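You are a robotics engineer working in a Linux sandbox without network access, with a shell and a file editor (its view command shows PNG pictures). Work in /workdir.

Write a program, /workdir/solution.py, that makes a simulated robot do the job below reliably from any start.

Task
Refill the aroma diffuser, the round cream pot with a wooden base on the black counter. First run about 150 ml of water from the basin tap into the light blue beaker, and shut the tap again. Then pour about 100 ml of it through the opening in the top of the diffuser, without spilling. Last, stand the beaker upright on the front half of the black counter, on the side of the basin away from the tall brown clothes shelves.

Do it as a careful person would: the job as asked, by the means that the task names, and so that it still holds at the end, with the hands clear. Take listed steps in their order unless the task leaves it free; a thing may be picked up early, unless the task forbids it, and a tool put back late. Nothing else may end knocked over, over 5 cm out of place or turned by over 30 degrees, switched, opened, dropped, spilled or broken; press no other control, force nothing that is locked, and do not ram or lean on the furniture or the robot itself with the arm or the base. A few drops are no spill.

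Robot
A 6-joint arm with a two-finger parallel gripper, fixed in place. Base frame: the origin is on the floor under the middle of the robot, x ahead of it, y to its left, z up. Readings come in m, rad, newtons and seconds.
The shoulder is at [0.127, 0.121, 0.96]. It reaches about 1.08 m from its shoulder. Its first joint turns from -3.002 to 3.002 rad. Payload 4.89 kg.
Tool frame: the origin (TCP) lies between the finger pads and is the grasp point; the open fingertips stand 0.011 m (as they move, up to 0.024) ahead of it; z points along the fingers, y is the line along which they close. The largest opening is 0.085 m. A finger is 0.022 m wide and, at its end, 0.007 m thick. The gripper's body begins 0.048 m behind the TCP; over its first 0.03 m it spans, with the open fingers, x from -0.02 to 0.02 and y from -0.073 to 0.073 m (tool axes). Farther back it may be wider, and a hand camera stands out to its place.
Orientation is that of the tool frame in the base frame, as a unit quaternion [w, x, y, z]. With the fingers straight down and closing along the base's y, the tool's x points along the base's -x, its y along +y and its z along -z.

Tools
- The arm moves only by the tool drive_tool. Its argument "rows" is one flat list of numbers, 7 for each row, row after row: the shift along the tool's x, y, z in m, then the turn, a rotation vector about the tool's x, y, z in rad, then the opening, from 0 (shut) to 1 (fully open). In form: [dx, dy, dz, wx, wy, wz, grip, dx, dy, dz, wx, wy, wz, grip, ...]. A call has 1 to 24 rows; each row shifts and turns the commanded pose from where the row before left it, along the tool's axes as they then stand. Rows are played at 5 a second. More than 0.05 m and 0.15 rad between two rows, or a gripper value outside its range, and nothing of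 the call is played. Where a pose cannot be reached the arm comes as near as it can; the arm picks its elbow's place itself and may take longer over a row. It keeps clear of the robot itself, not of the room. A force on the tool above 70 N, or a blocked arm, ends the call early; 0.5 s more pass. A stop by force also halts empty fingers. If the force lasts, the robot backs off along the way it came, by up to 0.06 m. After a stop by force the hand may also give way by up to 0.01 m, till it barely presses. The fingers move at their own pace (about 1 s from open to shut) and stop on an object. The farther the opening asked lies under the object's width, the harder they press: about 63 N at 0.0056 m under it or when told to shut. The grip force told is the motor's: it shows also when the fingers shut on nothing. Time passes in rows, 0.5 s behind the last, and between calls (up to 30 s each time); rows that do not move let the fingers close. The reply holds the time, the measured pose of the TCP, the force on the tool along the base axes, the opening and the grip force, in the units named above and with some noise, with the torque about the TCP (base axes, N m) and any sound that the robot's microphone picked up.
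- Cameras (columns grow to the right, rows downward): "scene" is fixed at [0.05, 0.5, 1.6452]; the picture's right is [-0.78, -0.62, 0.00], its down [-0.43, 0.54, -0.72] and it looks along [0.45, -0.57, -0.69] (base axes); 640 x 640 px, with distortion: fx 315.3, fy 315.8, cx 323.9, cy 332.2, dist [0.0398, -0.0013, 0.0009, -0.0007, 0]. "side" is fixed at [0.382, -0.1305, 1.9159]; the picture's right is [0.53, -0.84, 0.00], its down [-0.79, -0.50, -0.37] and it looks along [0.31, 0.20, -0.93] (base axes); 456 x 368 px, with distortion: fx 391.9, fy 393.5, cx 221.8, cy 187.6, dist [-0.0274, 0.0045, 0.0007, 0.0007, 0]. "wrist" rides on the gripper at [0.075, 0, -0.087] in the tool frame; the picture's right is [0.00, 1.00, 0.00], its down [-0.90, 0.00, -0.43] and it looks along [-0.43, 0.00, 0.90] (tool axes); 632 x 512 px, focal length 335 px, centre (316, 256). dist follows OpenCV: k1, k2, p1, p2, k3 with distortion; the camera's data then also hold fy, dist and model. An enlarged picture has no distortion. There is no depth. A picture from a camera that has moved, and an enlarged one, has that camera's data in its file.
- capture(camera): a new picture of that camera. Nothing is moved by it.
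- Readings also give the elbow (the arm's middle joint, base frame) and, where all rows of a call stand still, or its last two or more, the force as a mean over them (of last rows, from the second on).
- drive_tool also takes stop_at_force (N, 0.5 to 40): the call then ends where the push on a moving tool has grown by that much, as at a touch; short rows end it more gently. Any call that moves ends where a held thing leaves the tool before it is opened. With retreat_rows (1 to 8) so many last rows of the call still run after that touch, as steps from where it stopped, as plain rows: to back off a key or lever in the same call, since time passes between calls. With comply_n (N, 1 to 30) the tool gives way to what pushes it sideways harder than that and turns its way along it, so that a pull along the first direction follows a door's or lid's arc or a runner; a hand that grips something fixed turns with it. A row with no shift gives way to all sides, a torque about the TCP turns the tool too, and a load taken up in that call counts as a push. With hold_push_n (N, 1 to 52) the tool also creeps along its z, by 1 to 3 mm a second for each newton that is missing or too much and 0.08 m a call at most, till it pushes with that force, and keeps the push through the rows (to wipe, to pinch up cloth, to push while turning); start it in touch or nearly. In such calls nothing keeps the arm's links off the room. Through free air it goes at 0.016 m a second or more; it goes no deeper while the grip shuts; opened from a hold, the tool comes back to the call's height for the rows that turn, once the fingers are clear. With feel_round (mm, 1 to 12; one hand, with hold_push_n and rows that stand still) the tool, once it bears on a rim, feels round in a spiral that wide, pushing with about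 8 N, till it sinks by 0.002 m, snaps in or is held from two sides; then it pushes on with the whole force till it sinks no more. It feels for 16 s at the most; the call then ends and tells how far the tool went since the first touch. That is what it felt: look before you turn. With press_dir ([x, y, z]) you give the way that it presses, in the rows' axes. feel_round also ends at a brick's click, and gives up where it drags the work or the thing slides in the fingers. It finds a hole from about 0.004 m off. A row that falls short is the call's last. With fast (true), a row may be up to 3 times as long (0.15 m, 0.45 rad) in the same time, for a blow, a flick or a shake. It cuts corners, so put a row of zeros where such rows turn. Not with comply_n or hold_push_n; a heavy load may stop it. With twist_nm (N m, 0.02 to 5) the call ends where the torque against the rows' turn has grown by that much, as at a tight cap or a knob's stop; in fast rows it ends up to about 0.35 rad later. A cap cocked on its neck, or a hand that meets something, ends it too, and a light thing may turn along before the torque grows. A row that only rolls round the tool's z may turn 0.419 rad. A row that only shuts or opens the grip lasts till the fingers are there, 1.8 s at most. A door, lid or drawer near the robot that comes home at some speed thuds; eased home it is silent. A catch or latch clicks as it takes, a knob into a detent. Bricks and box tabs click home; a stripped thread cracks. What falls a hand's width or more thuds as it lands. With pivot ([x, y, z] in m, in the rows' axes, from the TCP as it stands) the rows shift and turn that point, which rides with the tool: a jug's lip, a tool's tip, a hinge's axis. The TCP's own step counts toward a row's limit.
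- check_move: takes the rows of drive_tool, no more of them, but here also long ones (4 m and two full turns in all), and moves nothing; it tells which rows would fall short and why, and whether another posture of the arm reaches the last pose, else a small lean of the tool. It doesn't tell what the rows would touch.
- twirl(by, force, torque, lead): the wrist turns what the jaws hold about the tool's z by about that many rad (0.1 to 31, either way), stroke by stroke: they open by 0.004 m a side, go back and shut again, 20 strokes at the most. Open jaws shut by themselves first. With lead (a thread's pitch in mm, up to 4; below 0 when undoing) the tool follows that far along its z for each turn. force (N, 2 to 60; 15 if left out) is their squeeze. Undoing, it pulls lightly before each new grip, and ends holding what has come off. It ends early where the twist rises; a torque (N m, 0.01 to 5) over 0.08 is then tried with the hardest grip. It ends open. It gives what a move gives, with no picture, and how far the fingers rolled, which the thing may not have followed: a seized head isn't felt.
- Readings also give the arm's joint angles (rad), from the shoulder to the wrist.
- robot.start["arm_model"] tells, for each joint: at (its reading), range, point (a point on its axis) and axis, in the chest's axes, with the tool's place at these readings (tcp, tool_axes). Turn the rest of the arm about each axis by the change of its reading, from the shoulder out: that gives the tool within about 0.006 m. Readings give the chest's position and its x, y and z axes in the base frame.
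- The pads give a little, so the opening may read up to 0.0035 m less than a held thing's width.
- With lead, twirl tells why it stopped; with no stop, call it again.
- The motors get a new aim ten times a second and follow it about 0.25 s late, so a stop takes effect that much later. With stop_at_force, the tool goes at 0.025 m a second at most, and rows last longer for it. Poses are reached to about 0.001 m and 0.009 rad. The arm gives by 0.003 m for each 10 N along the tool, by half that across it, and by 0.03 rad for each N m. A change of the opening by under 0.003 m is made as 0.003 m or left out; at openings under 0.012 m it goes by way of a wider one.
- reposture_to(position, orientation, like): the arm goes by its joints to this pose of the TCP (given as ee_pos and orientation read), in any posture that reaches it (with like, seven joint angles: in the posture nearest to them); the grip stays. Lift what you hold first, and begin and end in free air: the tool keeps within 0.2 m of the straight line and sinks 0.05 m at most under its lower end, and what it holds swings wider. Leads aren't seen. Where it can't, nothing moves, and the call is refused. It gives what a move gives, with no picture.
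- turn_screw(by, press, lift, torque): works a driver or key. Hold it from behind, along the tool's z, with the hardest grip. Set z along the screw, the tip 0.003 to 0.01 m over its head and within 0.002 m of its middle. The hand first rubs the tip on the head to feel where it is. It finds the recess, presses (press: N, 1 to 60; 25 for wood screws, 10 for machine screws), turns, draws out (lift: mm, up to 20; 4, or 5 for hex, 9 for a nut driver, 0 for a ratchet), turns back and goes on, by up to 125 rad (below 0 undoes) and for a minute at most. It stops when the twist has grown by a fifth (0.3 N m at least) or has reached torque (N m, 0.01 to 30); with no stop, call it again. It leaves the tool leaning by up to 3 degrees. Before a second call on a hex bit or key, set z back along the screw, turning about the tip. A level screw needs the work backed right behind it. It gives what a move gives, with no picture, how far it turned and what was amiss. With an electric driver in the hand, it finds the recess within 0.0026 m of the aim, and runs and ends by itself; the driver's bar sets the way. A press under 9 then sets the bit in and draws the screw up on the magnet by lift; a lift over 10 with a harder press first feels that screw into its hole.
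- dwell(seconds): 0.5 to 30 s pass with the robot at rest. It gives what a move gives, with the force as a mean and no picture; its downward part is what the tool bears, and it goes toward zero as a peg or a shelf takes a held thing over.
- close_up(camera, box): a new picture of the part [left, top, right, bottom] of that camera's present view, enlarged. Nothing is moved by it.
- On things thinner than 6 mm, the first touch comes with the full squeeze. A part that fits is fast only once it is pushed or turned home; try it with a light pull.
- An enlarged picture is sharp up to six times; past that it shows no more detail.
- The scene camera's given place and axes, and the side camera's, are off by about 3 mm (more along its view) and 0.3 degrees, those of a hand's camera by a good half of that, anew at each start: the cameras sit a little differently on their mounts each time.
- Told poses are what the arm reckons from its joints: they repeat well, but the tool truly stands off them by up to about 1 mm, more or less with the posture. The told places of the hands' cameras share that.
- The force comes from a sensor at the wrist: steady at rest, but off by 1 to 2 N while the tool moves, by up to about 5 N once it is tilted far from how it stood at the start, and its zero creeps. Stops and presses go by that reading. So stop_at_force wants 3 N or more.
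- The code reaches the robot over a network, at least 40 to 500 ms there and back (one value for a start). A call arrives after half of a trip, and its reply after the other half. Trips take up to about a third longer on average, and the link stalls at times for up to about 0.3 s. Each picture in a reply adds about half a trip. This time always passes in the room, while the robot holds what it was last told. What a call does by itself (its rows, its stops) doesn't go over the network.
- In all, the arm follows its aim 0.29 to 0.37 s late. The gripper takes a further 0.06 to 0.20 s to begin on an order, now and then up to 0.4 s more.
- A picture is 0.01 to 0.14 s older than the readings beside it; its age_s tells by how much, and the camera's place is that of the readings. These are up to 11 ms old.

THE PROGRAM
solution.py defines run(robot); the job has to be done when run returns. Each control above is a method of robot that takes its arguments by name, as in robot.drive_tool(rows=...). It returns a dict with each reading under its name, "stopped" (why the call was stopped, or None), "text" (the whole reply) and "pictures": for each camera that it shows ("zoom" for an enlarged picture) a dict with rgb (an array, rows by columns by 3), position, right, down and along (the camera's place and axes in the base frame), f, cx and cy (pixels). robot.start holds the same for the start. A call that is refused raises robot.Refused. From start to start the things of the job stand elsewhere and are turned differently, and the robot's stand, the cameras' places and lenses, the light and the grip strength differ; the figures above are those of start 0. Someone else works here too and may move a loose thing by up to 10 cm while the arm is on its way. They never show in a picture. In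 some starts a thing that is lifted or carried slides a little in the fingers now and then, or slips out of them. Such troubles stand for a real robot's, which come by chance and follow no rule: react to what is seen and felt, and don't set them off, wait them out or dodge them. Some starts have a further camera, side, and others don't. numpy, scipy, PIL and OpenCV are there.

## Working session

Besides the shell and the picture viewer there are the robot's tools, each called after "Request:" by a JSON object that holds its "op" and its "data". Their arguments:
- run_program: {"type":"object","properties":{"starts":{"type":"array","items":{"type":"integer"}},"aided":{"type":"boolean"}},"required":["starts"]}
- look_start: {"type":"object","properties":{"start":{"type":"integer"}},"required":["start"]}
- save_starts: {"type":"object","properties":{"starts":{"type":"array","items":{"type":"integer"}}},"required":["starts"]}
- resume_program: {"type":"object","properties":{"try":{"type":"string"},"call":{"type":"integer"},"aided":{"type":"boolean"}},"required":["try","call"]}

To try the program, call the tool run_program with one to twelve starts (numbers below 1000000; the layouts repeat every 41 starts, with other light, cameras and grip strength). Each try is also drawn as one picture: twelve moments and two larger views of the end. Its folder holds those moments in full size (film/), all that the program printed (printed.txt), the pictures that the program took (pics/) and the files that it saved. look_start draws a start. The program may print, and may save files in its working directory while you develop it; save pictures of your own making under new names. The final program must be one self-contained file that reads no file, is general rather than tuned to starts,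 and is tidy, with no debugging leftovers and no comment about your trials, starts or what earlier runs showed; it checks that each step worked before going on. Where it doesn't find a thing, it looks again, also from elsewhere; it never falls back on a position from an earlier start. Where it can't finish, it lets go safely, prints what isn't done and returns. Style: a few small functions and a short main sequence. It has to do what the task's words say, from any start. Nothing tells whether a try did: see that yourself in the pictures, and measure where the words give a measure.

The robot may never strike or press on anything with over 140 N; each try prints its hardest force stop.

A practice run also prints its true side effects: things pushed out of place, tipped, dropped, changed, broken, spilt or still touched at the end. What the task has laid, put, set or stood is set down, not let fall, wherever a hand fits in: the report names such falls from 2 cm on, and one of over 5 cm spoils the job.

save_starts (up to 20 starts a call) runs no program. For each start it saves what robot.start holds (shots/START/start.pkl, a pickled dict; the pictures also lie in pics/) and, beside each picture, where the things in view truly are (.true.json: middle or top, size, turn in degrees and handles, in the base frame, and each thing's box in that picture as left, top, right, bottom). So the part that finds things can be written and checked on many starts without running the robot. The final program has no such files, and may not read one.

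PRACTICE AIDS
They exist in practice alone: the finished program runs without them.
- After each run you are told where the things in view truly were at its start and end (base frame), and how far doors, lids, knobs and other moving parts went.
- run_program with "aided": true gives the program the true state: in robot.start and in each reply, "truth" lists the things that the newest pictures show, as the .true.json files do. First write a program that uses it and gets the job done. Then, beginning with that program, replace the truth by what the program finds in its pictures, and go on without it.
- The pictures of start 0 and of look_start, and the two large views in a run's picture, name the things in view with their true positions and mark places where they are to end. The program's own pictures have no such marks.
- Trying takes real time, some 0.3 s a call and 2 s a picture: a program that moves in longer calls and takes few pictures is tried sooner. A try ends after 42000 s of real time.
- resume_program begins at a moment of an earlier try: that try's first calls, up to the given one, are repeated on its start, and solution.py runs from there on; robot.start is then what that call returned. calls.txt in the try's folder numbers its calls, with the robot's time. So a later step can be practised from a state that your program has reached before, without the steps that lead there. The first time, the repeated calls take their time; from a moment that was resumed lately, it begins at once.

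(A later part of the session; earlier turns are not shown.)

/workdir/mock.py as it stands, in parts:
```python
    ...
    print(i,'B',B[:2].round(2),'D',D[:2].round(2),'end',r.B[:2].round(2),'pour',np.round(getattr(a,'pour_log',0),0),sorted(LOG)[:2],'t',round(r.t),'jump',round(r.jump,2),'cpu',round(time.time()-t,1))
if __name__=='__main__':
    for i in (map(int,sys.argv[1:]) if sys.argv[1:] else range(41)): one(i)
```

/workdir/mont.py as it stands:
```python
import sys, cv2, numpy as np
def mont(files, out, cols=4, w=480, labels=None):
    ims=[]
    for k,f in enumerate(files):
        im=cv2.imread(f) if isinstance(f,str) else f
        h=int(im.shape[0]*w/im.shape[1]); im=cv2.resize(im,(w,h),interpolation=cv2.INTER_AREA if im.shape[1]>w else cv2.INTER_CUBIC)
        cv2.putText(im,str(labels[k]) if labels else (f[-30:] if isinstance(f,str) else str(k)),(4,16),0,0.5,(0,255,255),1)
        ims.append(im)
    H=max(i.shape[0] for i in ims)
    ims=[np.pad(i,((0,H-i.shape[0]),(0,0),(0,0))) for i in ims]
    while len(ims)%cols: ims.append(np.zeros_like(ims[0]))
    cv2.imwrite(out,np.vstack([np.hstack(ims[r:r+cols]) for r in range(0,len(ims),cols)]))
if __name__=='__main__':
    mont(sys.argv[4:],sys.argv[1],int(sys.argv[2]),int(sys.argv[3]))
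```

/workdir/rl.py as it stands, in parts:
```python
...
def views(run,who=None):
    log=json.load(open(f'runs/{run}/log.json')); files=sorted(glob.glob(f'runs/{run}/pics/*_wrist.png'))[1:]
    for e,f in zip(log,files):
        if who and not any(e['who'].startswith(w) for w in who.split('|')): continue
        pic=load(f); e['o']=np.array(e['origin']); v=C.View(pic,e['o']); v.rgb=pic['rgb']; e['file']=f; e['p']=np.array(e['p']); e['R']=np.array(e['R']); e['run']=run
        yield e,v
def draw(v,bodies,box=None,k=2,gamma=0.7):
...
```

Request:
{"op": "run_program", "data": {"starts": [26,27,28,30,31,32,33,34,35,37,38,39], "aided": false}}

```text
start 26: the program crashed; ended at 147 s after 76 calls; force stops 0; side effects: none; picture: runs/017_start26/film.png
truly, at the start (base frame, m): water beaker middle [0.543, 0.257, 0.955], turned -28.0 degrees; aroma diffuser middle [0.69, 0.23, 0.96], turned -30.0 degrees; black basin top top [0.61, 0.21, 0.9], turned -90.0 degrees; tissue packet middle [0.803, -0.163, 1.397], turned -89.0 degrees; toothbrush middle [0.805, -0.318, 1.395], turned -86.0 degrees; crumpled trousers middle [0.222, -0.538, 1.09], turned 180.0 degrees; patterned t-shirt middle [0.234, -0.551, 1.17], turned 180.0 degrees; plaster box middle [0.818, -0.076, 1.457], turned -112.0 degrees
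truly, at the end (base frame, m): water beaker middle [0.574, 0.2, 0.955], turned -78.0 degrees; aroma diffuser middle [0.69, 0.23, 0.96], turned -30.0 degrees; black basin top top [0.61, 0.21, 0.9], turned -90.0 degrees; aroma diffuser mist button middle [0.635, 0.191, 0.924], slid to -0.0 (shut 0.0, open 0.003); aroma diffuser cord middle [0.765, 0.322, 0.917]; aroma diffuser plug middle [0.88, 0.25, 0.921], turned -90.0 degrees; mouthwash bottle middle [0.905, 0.055, 1.05], turned -115.0 degrees; shower hose middle [0.698, 0.526, 1.217]; second pink conditioner bottle cap middle [0.505, 0.306, 0.722], turned to -0.0 degrees (shut 0.0, open 150.0)
truly, parts that move: basin tap lever turns from 0 (shut) to 26 (open) degrees: -0 at the start, -0 to 5.1 on the way, 0 at the end; aroma diffuser mist button slides from 0 (shut) to 3 (open) mm: -0 at the start, -0 to -0 on the way, -0 at the end; bin flap turns from 0 (shut) to 80 (open) degrees: 74 at the start, 74 to 74 on the way, 74 at the end; second pink conditioner bottle cap turns from 0 (shut) to 150 (open) degrees: -0 at the start, -0 to -0 on the way, -0 at the end
pour_water: the beaker slipped out of the fingers
Traceback (most recent call last):
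  File "solution.py", line 788, in run
    _run(_Proxy(robot))
    ~~~~^^^^^^^^^^^^^^^
  File "solution.py", line 712, in run
    persist(pour_water, arm, drawn - TO_POUR)
    ~~~~~~~^^^^^^^^^^^^^^^^^^^^^^^^^^^^^^^^^^
  File "solution.py", line 698, in persist
    return step(arm, *args)
  File "solution.py", line 663, in pour_water
    pick_up(arm, pouring_pitch(arm))
                 ~~~~~~~~~~~~~^^^^^
  File "solution.py", line 584, in pouring_pitch
    room = [min(grasp_room(arm, arm.beaker, pitch).max(),
                ~~~~~~~~~~^^^^^^^^^^^^^^^^^^^^^^^^
  File "solution.py", line 402, in grasp_room
    return arm.clearance(grasp_way(feet[..., None, :], R), R[:, None], mind_beaker=False)
                                   ~~~~^^^^^^^^^^^^^^
TypeError: 'NoneType' object is not subscriptable

start 27: the program ran to its end; ended at 174 s after 95 calls; force stops 0; side effects: none; picture: runs/017_start27/film.png
truly, at the start (base frame, m): water beaker middle [0.471, 0.295, 0.955], turned 1.0 degrees; aroma diffuser middle [0.641, 0.273, 0.96], turned 11.0 degrees; black basin top top [0.56, 0.21, 0.9], turned -90.0 degrees; tissue packet middle [0.753, -0.163, 1.397], turned -89.0 degrees; plaster box middle [0.768, -0.076, 1.457], turned -112.0 degrees; toothbrush middle [0.755, -0.318, 1.395], turned -86.0 degrees
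truly, at the end (base frame, m): water beaker middle [0.467, 0.203, 0.955], turned 0.0 degrees; aroma diffuser middle [0.641, 0.273, 0.96], turned 11.0 degrees; black basin top top [0.56, 0.21, 0.9], turned -90.0 degrees; travel shampoo bottle middle [0.8, 0.113, 1.431], turned -90.0 degrees; aftershave bottle middle [0.78, 0.076, 1.454], turned -110.0 degrees; toothpaste tube middle [0.82, 0.15, 1.462], turned -80.0 degrees; micellar water bottle middle [0.79, -0.004, 1.514], turned -115.0 degrees; plaster box middle [0.768, -0.076, 1.457], turned -112.0 degrees; aroma diffuser mist button middle [0.626, 0.207, 0.924], slid to -0.0 (shut 0.0, open 0.003); tissue packet middle [0.753, -0.163, 1.397], turned -89.0 degrees; mouthwash bottle middle [0.855, 0.055, 1.05], turned -115.0 degrees
truly, parts that move: basin tap lever turns from 0 (shut) to 26 (open) degrees: -0 at the start, -0 to 5.1 on the way, 0 at the end; aroma diffuser mist button slides from 0 (shut) to 3 (open) mm: -0 at the start, -0 to -0 on the way, -0 at the end; bin flap turns from 0 (shut) to 80 (open) degrees: 74 at the start, 74 to 74 on the way, 74 at the end; second pink conditioner bottle cap turns from 0 (shut) to 150 (open) degrees: -0 at the start, -0 to -0 on the way, -0 at the end
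  TIP #81 (55, array([105., -15.]), 32.7)
Done: drew 155 ml, poured 101 ml and stood the beaker on the counter.

start 28: the program ran to its end; ended at 196 s after 109 calls; force stops 0; side effects: none; picture: runs/017_start28/film.png
truly, at the start (base frame, m): water beaker middle [0.547, 0.233, 0.955], turned 55.0 degrees; aroma diffuser middle [0.652, 0.045, 0.96], turned 94.0 degrees; black basin top top [0.66, 0.16, 0.9], turned -90.0 degrees
truly, at the end (base frame, m): water beaker middle [0.541, 0.131, 0.955], turned 64.0 degrees; aroma diffuser middle [0.652, 0.045, 0.96], turned 94.0 degrees; black basin top top [0.66, 0.16, 0.9], turned -90.0 degrees; aftershave bottle middle [0.88, 0.026, 1.454], turned -110.0 degrees; travel shampoo bottle middle [0.9, 0.063, 1.431], turned -90.0 degrees; hair wax pot middle [0.92, 0.21, 1.408], turned -90.0 degrees; toothpaste tube middle [0.92, 0.1, 1.462], turned -80.0 degrees; pot lid middle [0.92, 0.21, 1.428], turned -90.0 degrees; micellar water bottle middle [0.89, -0.054, 1.514], turned -115.0 degrees; plaster box middle [0.868, -0.126, 1.457], turned -112.0 degrees; shower hose middle [0.748, 0.476, 1.217]; aroma diffuser plug middle [0.607, -0.031, 0.921], turned -90.0 degrees; tissue packet middle [0.853, -0.213, 1.397], turned -89.0 degrees; aroma diffuser cord middle [0.513, -0.011, 0.917]; shower lever middle [0.83, 0.506, 1.354], turned to -0.0 degrees (shut 0.0, open 28.0); mouthwash bottle middle [0.955, 0.005, 1.05], turned -115.0 degrees
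truly, parts that move: basin tap lever turns from 0 (shut) to 26 (open) degrees: -0 at the start, -0 to 4.8 on the way, -0 at the end; aroma diffuser mist button slides from 0 (shut) to 3 (open) mm: -0 at the start, -0 to -0 on the way, -0 at the end; shower lever turns from 0 (shut) to 28 (open) degrees: -0 at the start, -0 to -0 on the way, -0 at the end; bin flap turns from 0 (shut) to 80 (open) degrees: 74 at the start, 74 to 74 on the way, 74 at the end; second pink conditioner bottle cap turns from 0 (shut) to 150 (open) degrees: -0 at the start, -0 to -0 on the way, -0 at the end
  TIP #95 (46, array([0., 0.]), 34.3)
Done: drew 146 ml, poured 96 ml and stood the beaker on the counter.

start 30: the program ran to its end; ended at 176 s after 94 calls; force stops 0; side effects: none; picture: runs/017_start30/film.png
truly, at the start (base frame, m): water beaker middle [0.503, 0.081, 0.955], turned 3.0 degrees; aroma diffuser middle [0.675, 0.193, 0.96], turned -95.0 degrees; black basin top top [0.61, 0.21, 0.9], turned -90.0 degrees; crumpled trousers middle [0.222, -0.538, 1.09], turned 180.0 degrees; patterned t-shirt middle [0.234, -0.551, 1.17], turned 180.0 degrees; crumpled t-shirt middle [0.195, -0.539, 1.465], turned 180.0 degrees
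truly, at the end (base frame, m): water beaker middle [0.553, 0.161, 0.955], turned 0.0 degrees; aroma diffuser middle [0.675, 0.193, 0.96], turned -95.0 degrees; black basin top top [0.61, 0.21, 0.9], turned -90.0 degrees; aftershave bottle middle [0.83, 0.076, 1.454], turned -110.0 degrees; travel shampoo bottle middle [0.85, 0.113, 1.431], turned -90.0 degrees; hair wax pot middle [0.87, 0.26, 1.408], turned -90.0 degrees; toothpaste tube middle [0.87, 0.15, 1.462], turned -80.0 degrees; micellar water bottle middle [0.84, -0.004, 1.514], turned -115.0 degrees; plaster box middle [0.818, -0.076, 1.457], turned -112.0 degrees; aroma diffuser mist button middle [0.616, 0.226, 0.924], slid to -0.0 (shut 0.0, open 0.003); shower hose middle [0.698, 0.526, 1.217]; tissue packet middle [0.803, -0.163, 1.397], turned -89.0 degrees; shower lever middle [0.78, 0.556, 1.354], turned to -0.0 degrees (shut 0.0, open 28.0); mouthwash bottle middle [0.905, 0.055, 1.05], turned -115.0 degrees; aroma diffuser cord middle [0.786, 0.251, 0.921]
truly, parts that move: basin tap lever turns from 0 (shut) to 26 (open) degrees: -0 at the start, -0 to 5 on the way, -0 at the end; aroma diffuser mist button slides from 0 (shut) to 3 (open) mm: -0 at the start, -0 to -0 on the way, -0 at the end; shower lever turns from 0 (shut) to 28 (open) degrees: -0 at the start, -0 to -0 on the way, -0 at the end; bin flap turns from 0 (shut) to 80 (open) degrees: 74 at the start, 74 to 74 on the way, 74 at the end; second pink conditioner bottle cap turns from 0 (shut) to 150 (open) degrees: -0 at the start, -0 to -0 on the way, -0 at the end
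  TIP #80 (51, array([75.,  0.]), 35.5)
Done: drew 151 ml, poured 98 ml and stood the beaker on the counter.

start 31: the program ran to its end; ended at 199 s after 101 calls; force stops 0; side effects: none; picture: runs/017_start31/film.png
truly, at the start (base frame, m): water beaker middle [0.541, 0.083, 0.955], turned 62.0 degrees; aroma diffuser middle [0.678, 0.311, 0.96], turned -129.0 degrees; black basin top top [0.61, 0.21, 0.9], turned -90.0 degrees; aftershave bottle middle [0.83, 0.076, 1.454], turned -110.0 degrees; travel shampoo bottle middle [0.85, 0.113, 1.431], turned -90.0 degrees; plaster box middle [0.818, -0.076, 1.457], turned -112.0 degrees; toothpaste tube middle [0.87, 0.15, 1.462], turned -80.0 degrees
truly, at the end (base frame, m): water beaker middle [0.494, 0.239, 0.955], turned 61.0 degrees; aroma diffuser middle [0.678, 0.311, 0.96], turned -129.0 degrees; black basin top top [0.61, 0.21, 0.9], turned -90.0 degrees; aftershave bottle middle [0.83, 0.076, 1.454], turned -110.0 degrees; travel shampoo bottle middle [0.85, 0.113, 1.431], turned -90.0 degrees; toothpaste tube middle [0.87, 0.15, 1.462], turned -80.0 degrees; micellar water bottle middle [0.84, -0.004, 1.514], turned -115.0 degrees; plaster box middle [0.818, -0.076, 1.457], turned -112.0 degrees; shower hose middle [0.698, 0.526, 1.217]; tissue packet middle [0.803, -0.163, 1.397], turned -89.0 degrees; aroma diffuser cord middle [0.78, 0.294, 0.961]; shower lever middle [0.78, 0.556, 1.354], turned to -0.0 degrees (shut 0.0, open 28.0); mouthwash bottle middle [0.905, 0.055, 1.05], turned -115.0 degrees
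truly, parts that move: basin tap lever turns from 0 (shut) to 26 (open) degrees: -0 at the start, -0 to 5 on the way, 0 at the end; shower lever turns from 0 (shut) to 28 (open) degrees: -0 at the start, -0 to -0 on the way, -0 at the end; bin flap turns from 0 (shut) to 80 (open) degrees: 74 at the start, 74 to 74 on the way, 74 at the end; second pink conditioner bottle cap turns from 0 (shut) to 150 (open) degrees: -0 at the start, -0 to -0 on the way, -0 at the end; aroma diffuser mist button slides from 0 (shut) to 3 (open) mm: -0 at the start, -0 to -0 on the way, -0 at the end
  TIP #87 (52, array([-15.,  30.]), 35.7)
Done: drew 152 ml, poured 98 ml and stood the beaker on the counter.

start 32: the program ran to its end; ended at 175 s after 98 calls; force stops 0; side effects: none; picture: runs/017_start32/film.png
truly, at the start (base frame, m): water beaker middle [0.546, 0.159, 0.955], turned 92.0 degrees; aroma diffuser middle [0.494, 0.321, 0.96], turned -117.0 degrees; black basin top top [0.56, 0.21, 0.9], turned -90.0 degrees; aftershave bottle middle [0.78, 0.076, 1.454], turned -110.0 degrees; travel shampoo bottle middle [0.8, 0.113, 1.431], turned -90.0 degrees; toothpaste tube middle [0.82, 0.15, 1.462], turned -80.0 degrees; shower hose middle [0.648, 0.526, 1.217]; aroma diffuser cord middle [0.672, 0.305, 0.913]; plaster box middle [0.768, -0.076, 1.457], turned -112.0 degrees; micellar water bottle middle [0.79, -0.004, 1.514], turned -115.0 degrees
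truly, at the end (base frame, m): water beaker middle [0.566, 0.185, 0.955], turned 93.0 degrees; aroma diffuser middle [0.494, 0.321, 0.96], turned -117.0 degrees; black basin top top [0.56, 0.21, 0.9], turned -90.0 degrees; aftershave bottle middle [0.78, 0.076, 1.454], turned -110.0 degrees; travel shampoo bottle middle [0.8, 0.113, 1.431], turned -90.0 degrees; toothpaste tube middle [0.82, 0.15, 1.462], turned -80.0 degrees; micellar water bottle middle [0.79, -0.004, 1.514], turned -115.0 degrees; plaster box middle [0.768, -0.076, 1.457], turned -112.0 degrees; shower hose middle [0.648, 0.526, 1.217]; tissue packet middle [0.753, -0.163, 1.397], turned -89.0 degrees; shower lever middle [0.73, 0.556, 1.354], turned to -0.0 degrees (shut 0.0, open 28.0); aroma diffuser cord middle [0.672, 0.305, 0.913]
truly, parts that move: basin tap lever turns from 0 (shut) to 26 (open) degrees: -0 at the start, -0 to 4.9 on the way, -0 at the end; shower lever turns from 0 (shut) to 28 (open) degrees: -0 at the start, -0 to -0 on the way, -0 at the end; bin flap turns from 0 (shut) to 80 (open) degrees: 74 at the start, 74 to 74 on the way, 74 at the end; second pink conditioner bottle cap turns from 0 (shut) to 150 (open) degrees: -0 at the start, -0 to -0 on the way, -0 at the end; aroma diffuser mist button slides from 0 (shut) to 3 (open) mm: -0 at the start, -0 to -0 on the way, -0 at the end
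  TIP #84 (46, array([30., 15.]), 34.5)
Done: drew 146 ml, poured 91 ml and stood the beaker on the counter.

start 33: the program ran to its end; ended at 189 s after 102 calls; force stops 0; side effects: none; picture: runs/017_start33/film.png
truly, at the start (base frame, m): water beaker middle [0.503, 0.273, 0.955], turned -119.0 degrees; aroma diffuser middle [0.752, 0.117, 0.96], turned -121.0 degrees; black basin top top [0.61, 0.21, 0.9], turned -90.0 degrees; crumpled t-shirt middle [0.195, -0.539, 1.465], turned 180.0 degrees; patterned t-shirt middle [0.234, -0.551, 1.17], turned 180.0 degrees; crumpled trousers middle [0.222, -0.538, 1.09], turned 180.0 degrees; crumpled hoodie middle [0.232, -0.633, 1.286], turned 180.0 degrees; crumpled sweatshirt middle [0.16, -0.585, 1.571], turned 180.0 degrees
truly, at the end (base frame, m): water beaker middle [0.493, 0.236, 0.955], turned -120.0 degrees; aroma diffuser middle [0.752, 0.117, 0.96], turned -121.0 degrees; black basin top top [0.61, 0.21, 0.9], turned -90.0 degrees; aftershave bottle middle [0.83, 0.076, 1.454], turned -110.0 degrees; travel shampoo bottle middle [0.85, 0.113, 1.431], turned -90.0 degrees; toothpaste tube middle [0.87, 0.15, 1.462], turned -80.0 degrees; hair wax pot middle [0.87, 0.26, 1.408], turned -90.0 degrees; pot lid middle [0.87, 0.26, 1.428], turned -90.0 degrees; micellar water bottle middle [0.84, -0.004, 1.514], turned -115.0 degrees; plaster box middle [0.818, -0.076, 1.457], turned -112.0 degrees; shower hose middle [0.698, 0.526, 1.217]; tissue packet middle [0.803, -0.163, 1.397], turned -89.0 degrees; aroma diffuser mist button middle [0.714, 0.172, 0.924], slid to -0.0 (shut 0.0, open 0.003); mouthwash bottle middle [0.905, 0.055, 1.05], turned -115.0 degrees
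truly, parts that move: basin tap lever turns from 0 (shut) to 26 (open) degrees: -0 at the start, -0 to 5.2 on the way, 0 at the end; aroma diffuser mist button slides from 0 (shut) to 3 (open) mm: -0 at the start, -0 to -0 on the way, -0 at the end; bin flap turns from 0 (shut) to 80 (open) degrees: 74 at the start, 74 to 74 on the way, 74 at the end; second pink conditioner bottle cap turns from 0 (shut) to 150 (open) degrees: -0 at the start, -0 to -0 on the way, -0 at the end
  TIP #88 (54, array([ 75., -15.]), 34.6)
Done: drew 154 ml, poured 97 ml and stood the beaker on the counter.

start 34: the program ran to its end; ended at 182 s after 99 calls; force stops 0; side effects: none; picture: runs/017_start34/film.png
truly, at the start (base frame, m): water beaker middle [0.532, 0.264, 0.955], turned 2.0 degrees; aroma diffuser middle [0.753, 0.27, 0.96], turned 125.0 degrees; black basin top top [0.66, 0.21, 0.9], turned -90.0 degrees
truly, at the end (base frame, m): water beaker middle [0.54, 0.245, 0.955], turned 0.0 degrees; aroma diffuser middle [0.753, 0.27, 0.96], turned 125.0 degrees; black basin top top [0.66, 0.21, 0.9], turned -90.0 degrees; aftershave bottle middle [0.88, 0.076, 1.454], turned -110.0 degrees; travel shampoo bottle middle [0.9, 0.113, 1.431], turned -90.0 degrees; toothpaste tube middle [0.92, 0.15, 1.462], turned -80.0 degrees; micellar water bottle middle [0.89, -0.004, 1.514], turned -115.0 degrees; plaster box middle [0.868, -0.076, 1.457], turned -112.0 degrees; shower hose middle [0.748, 0.526, 1.217]; tissue packet middle [0.853, -0.163, 1.397], turned -89.0 degrees; aroma diffuser cord middle [0.784, 0.189, 0.913]; shower lever middle [0.83, 0.556, 1.354], turned to -0.0 degrees (shut 0.0, open 28.0)
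truly, parts that move: basin tap lever turns from 0 (shut) to 26 (open) degrees: -0 at the start, -0 to 5 on the way, 0 at the end; shower lever turns from 0 (shut) to 28 (open) degrees: -0 at the start, -0 to -0 on the way, -0 at the end; bin flap turns from 0 (shut) to 80 (open) degrees: 74 at the start, 74 to 74 on the way, 74 at the end; second pink conditioner bottle cap turns from 0 (shut) to 150 (open) degrees: -0 at the start, -0 to -0 on the way, -0 at the end
  TIP #85 (48, array([-30.,  30.]), 34.1)
Done: drew 148 ml, poured 98 ml and stood the beaker on the counter.

start 35: the program ran to its end; ended at 181 s after 98 calls; force stops 0; side effects: none; picture: runs/017_start35/film.png
truly, at the start (base frame, m): water beaker middle [0.541, 0.286, 0.955], turned 55.0 degrees; aroma diffuser middle [0.705, 0.247, 0.96], turned -6.0 degrees
truly, at the end (base frame, m): water beaker middle [0.586, 0.271, 0.955], turned 52.0 degrees; aroma diffuser middle [0.705, 0.247, 0.96], turned -6.0 degrees; black basin top top [0.66, 0.26, 0.9], turned -90.0 degrees; aftershave bottle middle [0.88, 0.126, 1.454], turned -110.0 degrees; travel shampoo bottle middle [0.9, 0.163, 1.431], turned -90.0 degrees; hair wax pot middle [0.92, 0.31, 1.408], turned -90.0 degrees; toothpaste tube middle [0.92, 0.2, 1.462], turned -80.0 degrees; pot lid middle [0.92, 0.31, 1.428], turned -90.0 degrees; micellar water bottle middle [0.89, 0.046, 1.514], turned -115.0 degrees; plaster box middle [0.868, -0.026, 1.457], turned -112.0 degrees; aroma diffuser mist button middle [0.671, 0.189, 0.924], slid to -0.0 (shut 0.0, open 0.003); tissue packet middle [0.853, -0.113, 1.397], turned -89.0 degrees; shower lever middle [0.83, 0.606, 1.354], turned to -0.0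 degrees (shut 0.0, open 28.0); aroma diffuser cord middle [0.775, 0.349, 0.913]; mouthwash bottle middle [0.955, 0.105, 1.05], turned -115.0 degrees
truly, parts that move: basin tap lever turns from 0 (shut) to 26 (open) degrees: -0 at the start, -0 to 4.9 on the way, 0 at the end; aroma diffuser mist button slides from 0 (shut) to 3 (open) mm: -0 at the start, -0 to -0 on the way, -0 at the end; shower lever turns from 0 (shut) to 28 (open) degrees: -0 at the start, -0 to -0 on the way, -0 at the end; bin flap turns from 0 (shut) to 80 (open) degrees: 74 at the start, 74 to 74 on the way, 74 at the end; second pink conditioner bottle cap turns from 0 (shut) to 150 (open) degrees: -0 at the start, -0 to -0 on the way, -0 at the end
  TIP #84 (54, array([45.,  0.]), 31.4)
Done: drew 154 ml, poured 97 ml and stood the beaker on the counter.

start 37: the program ran to its end; ended at 159 s after 96 calls; force stops 0; side effects: spilled 14 ml or g; something was spilt; picture: runs/017_start37/film.png
truly, at the start (base frame, m): water beaker middle [0.592, 0.048, 0.955], turned -79.0 degrees; aroma diffuser middle [0.669, 0.19, 0.96], turned -143.0 degrees; black basin top top [0.61, 0.16, 0.9], turned -90.0 degrees
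truly, at the end (base frame, m): water beaker middle [0.574, 0.111, 0.955], turned -77.0 degrees; aroma diffuser middle [0.663, 0.181, 0.96], turned -138.0 degrees; black basin top top [0.61, 0.16, 0.9], turned -90.0 degrees; aftershave bottle middle [0.83, 0.026, 1.454], turned -110.0 degrees; travel shampoo bottle middle [0.85, 0.063, 1.431], turned -90.0 degrees; hair wax pot middle [0.87, 0.21, 1.408], turned -90.0 degrees; toothpaste tube middle [0.87, 0.1, 1.462], turned -80.0 degrees; pot lid middle [0.87, 0.21, 1.428], turned -90.0 degrees; micellar water bottle middle [0.84, -0.054, 1.514], turned -115.0 degrees; plaster box middle [0.818, -0.126, 1.457], turned -112.0 degrees; shower hose middle [0.698, 0.476, 1.217]; tissue packet middle [0.803, -0.213, 1.397], turned -89.0 degrees; aroma diffuser mist button middle [0.643, 0.245, 0.924], slid to -0.0 (shut 0.0, open 0.003); aroma diffuser cord middle [0.774, 0.16, 0.948]; shower lever middle [0.78, 0.506, 1.354], turned to -0.0 degrees (shut 0.0, open 28.0); mouthwash bottle middle [0.905, 0.005, 1.05], turned -115.0 degrees
truly, parts that move: basin tap lever turns from 0 (shut) to 26 (open) degrees: -0 at the start, -0 to 5.1 on the way, 0 at the end; shower lever turns from 0 (shut) to 28 (open) degrees: -0 at the start, -0 to -0 on the way, -0 at the end; bin flap turns from 0 (shut) to 80 (open) degrees: 74 at the start, 74 to 74 on the way, 74 at the end; aroma diffuser mist button slides from 0 (shut) to 3 (open) mm: -0 at the start, -0 to -0 on the way, -0 at the end
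  TIP #82 (52, array([60.,  0.]), 24.4)
Done: drew 152 ml, poured 136 ml and stood the beaker on the counter.

start 38: the program ran to its end; ended at 220 s after 107 calls; force stops 0; side effects: none; picture: runs/017_start38/film.png
truly, at the start (base frame, m): water beaker middle [0.523, 0.307, 0.955], turned 178.0 degrees; aroma diffuser middle [0.728, 0.108, 0.96], turned 175.0 degrees; black basin top top [0.61, 0.21, 0.9], turned -90.0 degrees; crumpled trousers middle [0.222, -0.538, 1.09], turned 180.0 degrees; patterned t-shirt middle [0.234, -0.551, 1.17], turned 180.0 degrees; tissue packet middle [0.803, -0.163, 1.397], turned -89.0 degrees; toothbrush middle [0.805, -0.318, 1.395], turned -86.0 degrees; crumpled t-shirt middle [0.195, -0.539, 1.465], turned 180.0 degrees
truly, at the end (base frame, m): water beaker middle [0.499, 0.185, 0.955], turned 154.0 degrees; aroma diffuser middle [0.728, 0.108, 0.96], turned 175.0 degrees; black basin top top [0.61, 0.21, 0.9], turned -90.0 degrees; travel shampoo bottle middle [0.85, 0.113, 1.431], turned -90.0 degrees; aftershave bottle middle [0.83, 0.076, 1.454], turned -110.0 degrees; hair wax pot middle [0.87, 0.26, 1.408], turned -90.0 degrees; toothpaste tube middle [0.87, 0.15, 1.462], turned -80.0 degrees; pot lid middle [0.87, 0.26, 1.428], turned -90.0 degrees; micellar water bottle middle [0.84, -0.004, 1.514], turned -115.0 degrees; plaster box middle [0.818, -0.076, 1.457], turned -112.0 degrees; shower hose middle [0.698, 0.526, 1.217]; tissue packet middle [0.803, -0.163, 1.397], turned -89.0 degrees; mouthwash bottle middle [0.905, 0.055, 1.05], turned -115.0 degrees
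truly, parts that move: basin tap lever turns from 0 (shut) to 26 (open) degrees: -0 at the start, -0 to 5.4 on the way, 0 at the end; bin flap turns from 0 (shut) to 80 (open) degrees: 74 at the start, 74 to 74 on the way, 74 at the end; second pink conditioner bottle cap turns from 0 (shut) to 150 (open) degrees: -0 at the start, -0 to -0 on the way, -0 at the end; aroma diffuser mist button slides from 0 (shut) to 3 (open) mm: -0 at the start, -0 to -0 on the way, -0 at the end
  TIP #93 (37, array([-60.,  15.]), 35.0)
Done: drew 137 ml, poured 96 ml and stood the beaker on the counter.

start 39: the program ran to its end; ended at 145 s after 88 calls; force stops 0; side effects: none; picture: runs/017_start39/film.png
truly, at the start (base frame, m): water beaker middle [0.5, 0.182, 0.955], turned 48.0 degrees; aroma diffuser middle [0.585, 0.33, 0.96], turned -27.0 degrees; black basin top top [0.61, 0.26, 0.9], turned -90.0 degrees
truly, at the end (base frame, m): water beaker middle [0.635, 0.212, 0.955], turned 122.0 degrees; aroma diffuser middle [0.585, 0.33, 0.96], turned -27.0 degrees; black basin top top [0.61, 0.26, 0.9], turned -90.0 degrees; basin tap lever middle [0.881, -0.162, 1.004], turned to 0.0 degrees (shut 0.0, open 26.0); mouthwash bottle middle [0.905, 0.105, 1.05], turned -115.0 degrees; tissue packet middle [0.803, -0.113, 1.397], turned -89.0 degrees; toothbrush middle [0.805, -0.268, 1.395], turned -86.0 degrees; comb middle [0.87, -0.294, 1.389], turned -96.0 degrees; tooth mug middle [0.865, -0.128, 1.44], turned -90.0 degrees; basin plug middle [0.92, -0.445, 0.912], turned -90.0 degrees; lipstick middle [0.81, -0.387, 1.419], turned -90.0 degrees; plaster box middle [0.818, -0.026, 1.457], turned -112.0 degrees; nail varnish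 middle [0.802, -0.414, 1.424], turned -90.0 degrees; lipstick cap middle [0.81, -0.387, 1.437], turned -90.0 degrees
truly, parts that move: basin tap lever turns from 0 (shut) to 26 (open) degrees: -0 at the start, -0 to 5.1 on the way, 0 at the end; shower lever turns from 0 (shut) to 28 (open) degrees: -0 at the start, -0 to -0 on the way, -0 at the end; aroma diffuser mist button slides from 0 (shut) to 3 (open) mm: -0 at the start, -0 to -0 on the way, -0 at the end; bin flap turns from 0 (shut) to 80 (open) degrees: 74 at the start, 74 to 74 on the way, 74 at the end; second pink conditioner bottle cap turns from 0 (shut) to 150 (open) degrees: -0 at the start, -0 to -0 on the way, -0 at the end
draw_water: the tap's lever is not seen
draw_water: the tap's lever is not seen
draw_water: the tap's lever is not seen
draw_water: the tap's lever is not seen
draw_water: the tap's lever is not seen
draw_water: the tap's lever is not seen
Stopped, as the tap's lever is not seen. Not done: draw the water and shut the tap; pour into the diffuser; stand the beaker on the counter.
```

```bash
cd /workdir; tail -32 runs/017_start26/full.txt | cut -c1-210; echo ======; tail -48 runs/017_start37/full.txt | cut -c1-210
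```

```text
#50 grip<put_down<draw_water rows 1 p [-0.1576  0.4049  0.9869] F [2.0, -1.4, -0.6] w 0.0853 0.1 t 98.9  
#51 move<put_down<draw_water rows 6 p [-0.2086  0.4053  1.0884] F [1.9, -1.2, -0.3] w 0.0853 0.0 t 101.1  
  SEE #52 beaker_in_place beaker [-0.1565  0.4057] z -0.8 q 0.84 err None
#53 move<travel<set_tap rows 16 p [0.0235 0.0085 1.1082] F [2.1, -0.8, 0.4] w 0.0424 0.1 t 105.8  
#54 move<set_tap<draw_water rows 2 p [0.0425 0.0121 1.0846] F [1.7, -1.5, -0.3] w 0.0424 0.0 t 107.1  
  SEE_LEVER #55 (5.25, None)
#56 move<swing_lever<set_tap rows 4 p [0.087  0.0109 1.0356] F [2.1, -0.8, 0.6] w 0.0424 0.0 t 110.0  
#57 grip<swing_lever<set_tap rows 1 p [0.0868 0.013  1.0355] F [0.1, 4.7, 0.5] w 0.0135 59.1 t 112.0  
#58 move<swing_lever<set_tap rows 4 p [0.0829 0.013  1.0266] F [3.6, 3.8, 3.5] w 0.0135 58.2 t 113.8  
#59 grip<swing_lever<set_tap rows 1 p [0.0829 0.013  1.0266] F [2.3, -1.0, 0.0] w 0.0429 0.0 t 116.0  
#60 move<swing_lever<set_tap rows 4 p [0.0417 0.0104 1.0827] F [2.4, -1.3, -0.5] w 0.0429 0.0 t 117.8  
  SEE_LEVER #61 (0.0, None)
#62 move<set_tap<draw_water rows 2 p [0.0253 0.0107 1.1084] F [1.4, -2.5, -0.1] w 0.0429 0.1 t 119.9  
#63 move<travel<survey rows 16 p [-0.1484  0.3913  1.3094] F [0.2, -1.3, 0.0] w 0.0853 0.1 t 124.0  
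  SEE #64 survey beaker [-0.1564  0.4054] z 0.7 q 0.78 err None
  SEE #64 survey diffuser [-0.0357  0.4542] z 0.2 q 0.79 err None
#65 move<travel<measure_water rows 8 p [-0.1674  0.406   1.1008] F [1.1, -1.4, 0.5] w 0.0853 0.2 t 127.9  
  SEE #66 measure_water beaker [-0.1571  0.4055] z 0.7 q 0.94 err None
  MEASURE_WATER #66 153.6
  MEASURE_WATER #66 153.6
#67 move<travel<close_in rows 8 p [-0.231   0.4044  1.0666] F [2.8, -2.1, -0.3] w 0.0853 0.0 t 131.2  
  SEE #68 beaker_in_place beaker [-0.1561  0.4058] z -2.2 q 0.73 err None
#69 move<close_in<pick_up rows 12 p [-0.1924  0.4059  1.0269] F [3.0, -2.0, -0.4] w 0.0853 0.1 t 135.2  
  SEE #70 beaker_in_place beaker [-0.1555  0.4058] z -2.1 q 0.72 err None
#71 move<close_in<pick_up rows 12 p [-0.1551  0.4059  0.9864] F [2.8, -1.3, 0.1] w 0.0853 0.0 t 139.2  
  SEE #72 beaker_in_place beaker [-0.155   0.4061] z -2.3 q 0.73 err None
#73 grip<pick_up<pour_water rows 1 p [-0.1553  0.4059  0.9864] F [2.9, -1.5, -0.3] w 0.0699 56.4 t 141.5  
#74 move<pick_up<pour_water rows 8 p [-0.1551  0.4054  1.0823] F [2.9, -1.8, -0.6] w 0.0591 0.1 t 143.7 stopped in row 6: the held thing left the tool; the commanded pose is now the measured one 
pour_water: the beaker slipped out of the fingers
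#75 grip<make_safe<persist rows 1 p [-0.1551  0.4054  1.0823] F [3.1, -1.6, -0.7] w 0.0853 0.0 t 145.3  
#76 move<make_safe<persist rows 2 p [-0.1879  0.405   1.1053] F [3.4, -1.8, -0.4] w 0.0853 0.1 t 146.6  
  MEASURE_WATER #76 153.6
======
  SEE_LEVER #59 (0.0, None)
#60 move<set_tap<draw_water rows 2 p [0.0256 0.011  1.109 ] F [-0.3, 0.1, -0.2] w 0.0428 0.1 t 98.6  
#61 move<travel<survey rows 16 p [-0.1503  0.3899  1.31  ] F [0.0, 0.1, 0.1] w 0.0851 0.1 t 102.5  
  SEE #62 survey beaker [-0.176   0.4041] z 0.4 q 0.85 err None
  SEE #62 survey diffuser [-0.0599  0.463 ] z 0.4 q 0.84 err None
#63 move<travel<measure_water rows 8 p [-0.1897  0.4038  1.1005] F [0.4, 0.0, 0.7] w 0.0851 0.1 t 105.5  
  SEE #64 measure_water beaker [-0.1761  0.404 ] z 0.1 q 0.92 err None
  MEASURE_WATER #64 152.1
  MEASURE_WATER #64 152.1
#65 move<travel<close_in rows 8 p [-0.2501  0.4044  1.0679] F [-0.4, -0.4, -0.3] w 0.0851 0.0 t 108.5  
  SEE #66 beaker_in_place beaker [-0.1755  0.4039] z -0.9 q 0.76 err None
#67 move<close_in<pick_up rows 12 p [-0.2117  0.4039  1.0261] F [-1.3, 0.2, 0.1] w 0.0851 0.0 t 112.0  
  SEE #68 beaker_in_place beaker [-0.1753  0.4039] z -0.4 q 0.72 err None
#69 move<close_in<pick_up rows 12 p [-0.1745  0.4036  0.9863] F [-0.7, 0.0, 0.0] w 0.0851 0.0 t 115.7  
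  SEE #70 beaker_in_place beaker [-0.175   0.4038] z -0.8 q 0.73 err None
#71 grip<pick_up<pour_water rows 1 p [-0.1747  0.4036  0.9864] F [-0.2, -0.2, -0.1] w 0.0688 44.6 t 117.6  
#72 move<pick_up<pour_water rows 8 p [-0.1757  0.4039  1.1371] F [-0.5, -0.3, -2.1] w 0.0688 44.2 t 119.9  
  SEE_HOLD #73 ('pitch 34.4 foot [  1.5   0.  -87.6] q 0.71 tilt 0.2', None)
#74 move<travel<aim rows 8 p [-0.0742  0.4383  1.1354] F [0.8, -0.4, -1.5] w 0.0688 43.6 t 122.8  
  SEE_HOLD #75 ('pitch 35.2 foot [ -1.    0.  -87.3] q 0.86 tilt 0.8', None)
  SEE #75 sight_diffuser diffuser [-0.0579  0.467 ] z 1.2 q 0.35 err None
#76 move<tip<pour_water rows 11 p [-0.0742  0.4387  1.0968] F [0.0, 2.4, 11.7] w 0.0688 43.8 t 126.5  
  SEE_HOLD #77 ('pitch 33.8 foot [  1.6   0.  -86.6] q 0.88 tilt 43.7', None)
#78 move<tip<pour_water rows 21 p [-0.0752  0.4355  1.0866] F [0.0, -0.6, 1.4] w 0.0683 40.3 t 132.9  
  SEE_HOLD #79 ('pitch 26.6 foot [ -3.8   0.  -85.7] q 0.87 tilt 49.1', None)
#80 move<tip<pour_water rows 7 p [-0.0703  0.447   1.1127] F [0.7, -1.0, 0.4] w 0.0683 40.6 t 136.0  
  SEE_HOLD #81 ('pitch 24.4 foot [ -4.7   0.  -85.5] q 0.82 tilt 2.2', None)
#82 move<tip<pour_water rows 1 p [-0.07    0.4469  1.1327] F [0.7, -0.7, 0.2] w 0.0683 41.2 t 137.5  
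  TIP #82 (52, array([60.,  0.]), 24.4)
  FREE_SPOT #82 (array([-0.155,  0.385,  0.9  ]), 101)
#83 move<travel<put_down rows 8 p [-0.1504  0.3845  1.135 ] F [-0.7, -0.3, -0.6] w 0.0683 40.4 t 140.1  
#84 move<put_down<pour_water rows 6 p [-0.15    0.3837  1.0169] F [-0.9, -0.2, -0.6] w 0.0683 41.1 t 142.9  
  SEE_HOLD #85 ('pitch 24.1 foot [ -3.5   0.  -85.7] q 0.77 tilt 0.4', None)
#86 move<put_down<pour_water rows 2 p [-0.1518  0.3853  1.0006] F [-0.8, -0.5, -0.4] w 0.0683 40.7 t 144.8  
#87 move<put_down<pour_water rows 8 p [-0.1517  0.3856  0.9856] F [-0.8, -0.4, 0.2] w 0.0683 41.2 t 146.7 stopped in row 6: the force on the tool changed by as much as was asked; the commanded pose now lies on 
#88 grip<put_down<pour_water rows 1 p [-0.1517  0.3857  0.9856] F [-0.9, -0.2, 0.0] w 0.0851 0.0 t 148.1  
#89 move<put_down<pour_water rows 6 p [-0.2363  0.385   1.0528] F [-0.7, -0.1, -0.1] w 0.0851 0.0 t 150.0  
  SEE #90 beaker_in_place beaker [-0.1549  0.3836] z -0.1 q 0.68 err None
#91 move<travel<survey rows 10 p [-0.1513  0.3901  1.3112] F [0.3, 0.4, 0.5] w 0.0851 0.0 t 153.1  
  SEE #92 survey beaker [-0.1552  0.3843] z 0.4 q 0.87 err None
  SEE #92 survey diffuser [-0.0649  0.454 ] z 0.3 q 0.83 err None
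#93 move<travel<measure_water rows 8 p [-0.167   0.3839  1.0989] F [0.7, 0.1, 0.3] w 0.0851 0.0 t 156.2  
  SEE #94 measure_water beaker [-0.1555  0.3839] z -0.0 q 0.92 err None
  MEASURE_WATER #94 16.2
#95 move<travel<survey rows 8 p [-0.151   0.3897  1.3105] F [0.3, 0.1, 0.2] w 0.0851 0.0 t 159.0  
  SEE #96 survey beaker [-0.1549  0.3838] z 0.4 q 0.88 err None
  SEE #96 survey diffuser [-0.0646  0.4537] z 0.1 q 0.83 err None
Done: drew 152 ml, poured 136 ml and stood the beaker on the counter.
```

```bash
cd /workdir && cat runs/017_start39/full.txt | cut -c1-200 | sed -n '1,24p;52,90p'; cat t6.py
```

```text
#1 move<find_basin<run rows 10 p [ 0.3996 -0.1001  1.3303] F [0.2, 0.3, 0.0] w 0.0852 0.1 t 2.8  
  SEE #2 find_basin basin top [ 0.7295 -0.1739] z 0.9 q 0.92 err None
#3 move<travel<find_basin rows 7 p [-0.1299  0.0126  1.3301] F [0.1, -0.4, 0.0] w 0.0852 0.0 t 5.7  
  SEE #4 find_basin basin top [0.0005 0.0001] z -0.7 q 0.87 err None
  MEASURE_WATER #4 0.0
#5 move<travel<survey rows 13 p [-0.1508  0.3893  1.3117] F [0.1, -0.4, 0.2] w 0.0852 0.0 t 9.8  
  SEE #6 survey beaker [-0.228   0.3561] z 1.1 q 0.81 err None
  SEE #6 survey diffuser [-0.1422  0.5048] z 0.4 q 0.73 err None
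  FREE_SPOT #6 (array([-0.095,  0.385,  0.9  ]), 189)
#7 move<travel<set_tap rows 16 p [0.028  0.0126 1.1077] F [1.6, -0.2, 1.9] w 0.0424 0.0 t 15.1  
#8 move<set_tap<draw_water rows 1 p [0.0433 0.0115 1.0849] F [2.5, -0.3, 2.5] w 0.0424 0.1 t 16.2  
  SEE_LEVER #9 (0.0, None)
#10 move<swing_lever<set_tap rows 4 p [0.0825 0.0118 1.0274] F [1.6, -0.7, 2.2] w 0.0424 0.0 t 19.0  
#11 grip<swing_lever<set_tap rows 1 p [0.0824 0.0114 1.0276] F [1.6, -2.3, 2.4] w 0.0137 60.6 t 20.9  
#12 move<swing_lever<set_tap rows 4 p [0.0862 0.0112 1.0355] F [2.2, 0.9, 0.5] w 0.0137 59.9 t 22.5  
#13 move<swing_lever<set_tap rows 1 p [0.0865 0.0113 1.0362] F [3.1, 0.0, 0.0] w 0.0137 60.6 t 23.6  
#14 grip<swing_lever<set_tap rows 1 p [0.0865 0.0113 1.0363] F [1.5, -0.5, 1.6] w 0.0428 0.0 t 25.3  
#15 move<swing_lever<set_tap rows 4 p [0.0438 0.0118 1.0849] F [2.6, -0.9, 1.7] w 0.0428 0.1 t 26.9  
  SEE_LEVER #16 (5.25, None)
#17 move<set_tap<draw_water rows 2 p [0.0249 0.0109 1.1084] F [2.1, -0.6, 2.0] w 0.0428 0.0 t 29.2  
#18 move<travel<close_in rows 16 p [-0.2789  0.3561  1.0916] F [2.4, -0.6, 2.1] w 0.0848 0.0 t 33.2  
  SEE #19 beaker_in_place beaker [-0.2285  0.3554] z -0.8 q 0.84 err None
#20 move<close_in<pick_up rows 13 p [-0.2541  0.356   1.038 ] F [1.9, -0.3, 2.7] w 0.0848 0.1 t 37.2  
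  SEE #21 beaker_in_place beaker [-0.2295  0.3552] z 1.7 q 0.87 err None
  SEE #49 beaker_in_place beaker [-0.0948  0.387 ] z -0.2 q 0.87 err None
#50 move<travel<set_tap rows 12 p [0.0253 0.0111 1.1096] F [2.2, -0.4, 2.0] w 0.0428 0.0 t 92.2  
#51 move<set_tap<draw_water rows 2 p [0.0432 0.0112 1.0843] F [1.7, -0.5, 2.5] w 0.0428 0.1 t 93.5  
  SEE_LEVER #52 (5.25, None)
#53 move<swing_lever<set_tap rows 4 p [0.0875 0.0109 1.0359] F [1.6, -0.3, 2.9] w 0.0428 0.0 t 96.0  
#54 grip<swing_lever<set_tap rows 1 p [0.0871 0.0113 1.0359] F [1.8, 2.7, 2.0] w 0.0137 61.0 t 97.9  
#55 move<swing_lever<set_tap rows 4 p [0.0832 0.0113 1.0273] F [7.9, 1.6, 7.1] w 0.0137 60.9 t 99.6  
#56 grip<swing_lever<set_tap rows 1 p [0.0832 0.0114 1.0273] F [2.3, -0.6, 2.8] w 0.0428 0.0 t 101.9  
#57 move<swing_lever<set_tap rows 4 p [0.0422 0.0105 1.0819] F [2.4, -0.6, 2.0] w 0.0428 0.2 t 103.5  
draw_water: the tap's lever is not seen
#59 grip<make_safe<persist rows 1 p [0.0423 0.0104 1.0819] F [2.2, -0.4, 1.8] w 0.0848 0.0 t 106.2  
#60 move<make_safe<persist rows 2 p [0.0195 0.0108 1.1146] F [2.1, -0.4, 2.4] w 0.0848 0.0 t 107.4  
#61 move<travel<set_tap rows 1 p [0.0253 0.0108 1.1084] F [1.8, -0.3, 2.6] w 0.0428 0.0 t 109.2  
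#62 move<set_tap<make_safe rows 1 p [0.0428 0.0119 1.0846] F [2.0, -0.2, 2.7] w 0.0428 0.0 t 110.3  
draw_water: the tap's lever is not seen
#64 grip<make_safe<persist rows 1 p [0.0427 0.0118 1.0846] F [1.9, -0.1, 2.3] w 0.0852 0.0 t 112.9  
#65 move<make_safe<persist rows 2 p [0.0199 0.0115 1.1174] F [2.3, -0.4, 1.8] w 0.0852 0.0 t 114.2  
#66 move<travel<set_tap rows 1 p [0.0251 0.0111 1.1092] F [2.2, -1.0, 2.8] w 0.0428 0.2 t 115.9  
#67 move<set_tap<make_safe rows 2 p [0.0436 0.011  1.0847] F [1.7, -1.3, 2.7] w 0.0428 0.1 t 117.2  
draw_water: the tap's lever is not seen
#69 grip<make_safe<persist rows 1 p [0.0435 0.0109 1.0844] F [1.6, -0.8, 2.7] w 0.0852 0.1 t 119.6  
#70 move<make_safe<persist rows 2 p [0.0201 0.0108 1.117 ] F [2.2, -0.6, 1.6] w 0.0852 0.0 t 120.9  
#71 move<travel<set_tap rows 1 p [0.0256 0.0115 1.109 ] F [2.3, -1.0, 2.4] w 0.0428 0.0 t 122.6  
#72 move<set_tap<make_safe rows 2 p [0.0432 0.0107 1.0847] F [1.9, -0.6, 2.6] w 0.0428 0.1 t 123.9  
draw_water: the tap's lever is not seen
#74 grip<make_safe<persist rows 1 p [0.0431 0.0107 1.0847] F [1.7, -0.5, 2.8] w 0.0852 0.0 t 126.4  
#75 move<make_safe<persist rows 2 p [0.0199 0.0108 1.117 ] F [2.3, -0.8, 1.9] w 0.0852 0.0 t 127.7  
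#76 move<travel<set_tap rows 1 p [0.0251 0.0106 1.1089] F [2.0, -0.6, 2.4] w 0.0428 0.1 t 129.5  
#77 move<set_tap<make_safe rows 2 p [0.0437 0.0115 1.0849] F [1.7, -0.6, 2.5] w 0.0428 0.1 t 130.7  
draw_water: the tap's lever is not seen
#79 grip<make_safe<persist rows 1 p [0.0434 0.0113 1.0848] F [1.7, -0.8, 2.7] w 0.0848 0.1 t 133.2  
#80 move<make_safe<persist rows 2 p [0.0201 0.0112 1.1167] F [2.2, -0.6, 2.2] w 0.0848 0.0 t 134.5  
#81 move<travel<set_tap rows 1 p [0.0258 0.0106 1.1093] F [2.3, -0.5, 2.4] w 0.0424 0.0 t 136.2  
#82 move<set_tap<make_safe rows 2 p [0.043  0.0113 1.0848] F [1.7, -0.5, 2.4] w 0.0424 0.1 t 137.5  
draw_water: the tap's lever is not seen
#84 grip<make_safe<persist rows 1 p [0.0429 0.0111 1.0848] F [1.8, -0.6, 2.8] w 0.0852 0.0 t 139.9  
#85 move<make_safe<persist rows 2 p [0.0202 0.0119 1.117 ] F [2.3, -0.5, 1.9] w 0.0852 0.1 t 141.1  
#86 move<travel<set_tap rows 1 p [0.0253 0.0109 1.1087] F [1.7, -0.9, 2.3] w 0.0432 0.1 t 142.9  
#87 move<set_tap<make_safe rows 2 p [0.0425 0.0112 1.0848] F [2.0, -0.5, 2.5] w 0.0432 0.0 t 144.2  
from rl import *
import time
class A: pass
ims=[]
for run in sys.argv[1:]:
    a=A(); a.lever_shut=None
    for e,v in views(run,'set_tap|see_lever'):
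        a.look=lambda:v; t=time.time()
        try: r=C.see_lever(a)
        except C.Trouble: r=None
        x=a.lever_log[0]
        print(run,e['n'],r,(x*1000).round(2),round(a.lever_log[1],2),e['truth'].get('basin tap lever',{}).get('now'),round(time.time()-t,2))
        end=C.lathe([(0.0065, 0)]) @ C.turn(C.Y, 90)
        b=C.swung(C.LEVER_TIP + end, 1000 * x[1]) + x[0] * C.Y
        u=v.project(C.LEVER_TIP)
        ims.append(draw(v,[b],(u[0]-35,u[1]-25,u[0]+35,u[1]+65),3))
while len(ims)%8: ims.append(ims[0]*0)
cv2.imwrite('/tmp/lv.png',np.vstack([np.hstack(ims[i:i+8]) for i in range(0,len(ims),8)]))
```

```bash
cd /workdir && cat > v1.py <<'E'
from rl import *
def sheet(run,ns,out,k=1,cols=2):
    ims=[]
    for e,v in views(run):
        if e['n'] in ns:
            im=draw(v,[],None,k); cv2.putText(im,f"{run} #{e['n']}",(5,20),0,0.6,(0,255,255),2); ims.append(im)
    while len(ims)%cols: ims.append(ims[0]*0)
    cv2.imwrite(out,np.vstack([np.hstack(ims[i:i+cols]) for i in range(0,len(ims),cols)]))
if __name__=='__main__': sheet(sys.argv[1],[int(a) for a in sys.argv[2:]],'/tmp/s.png')
E
python3 v1.py 017_start37 75 77 79 81; cp /tmp/s.png /tmp/s37.png;  python3 v1.py 017_start39 9 52 58 63; cp /tmp/s.png /tmp/s39.png
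```

```text
(no output)
```

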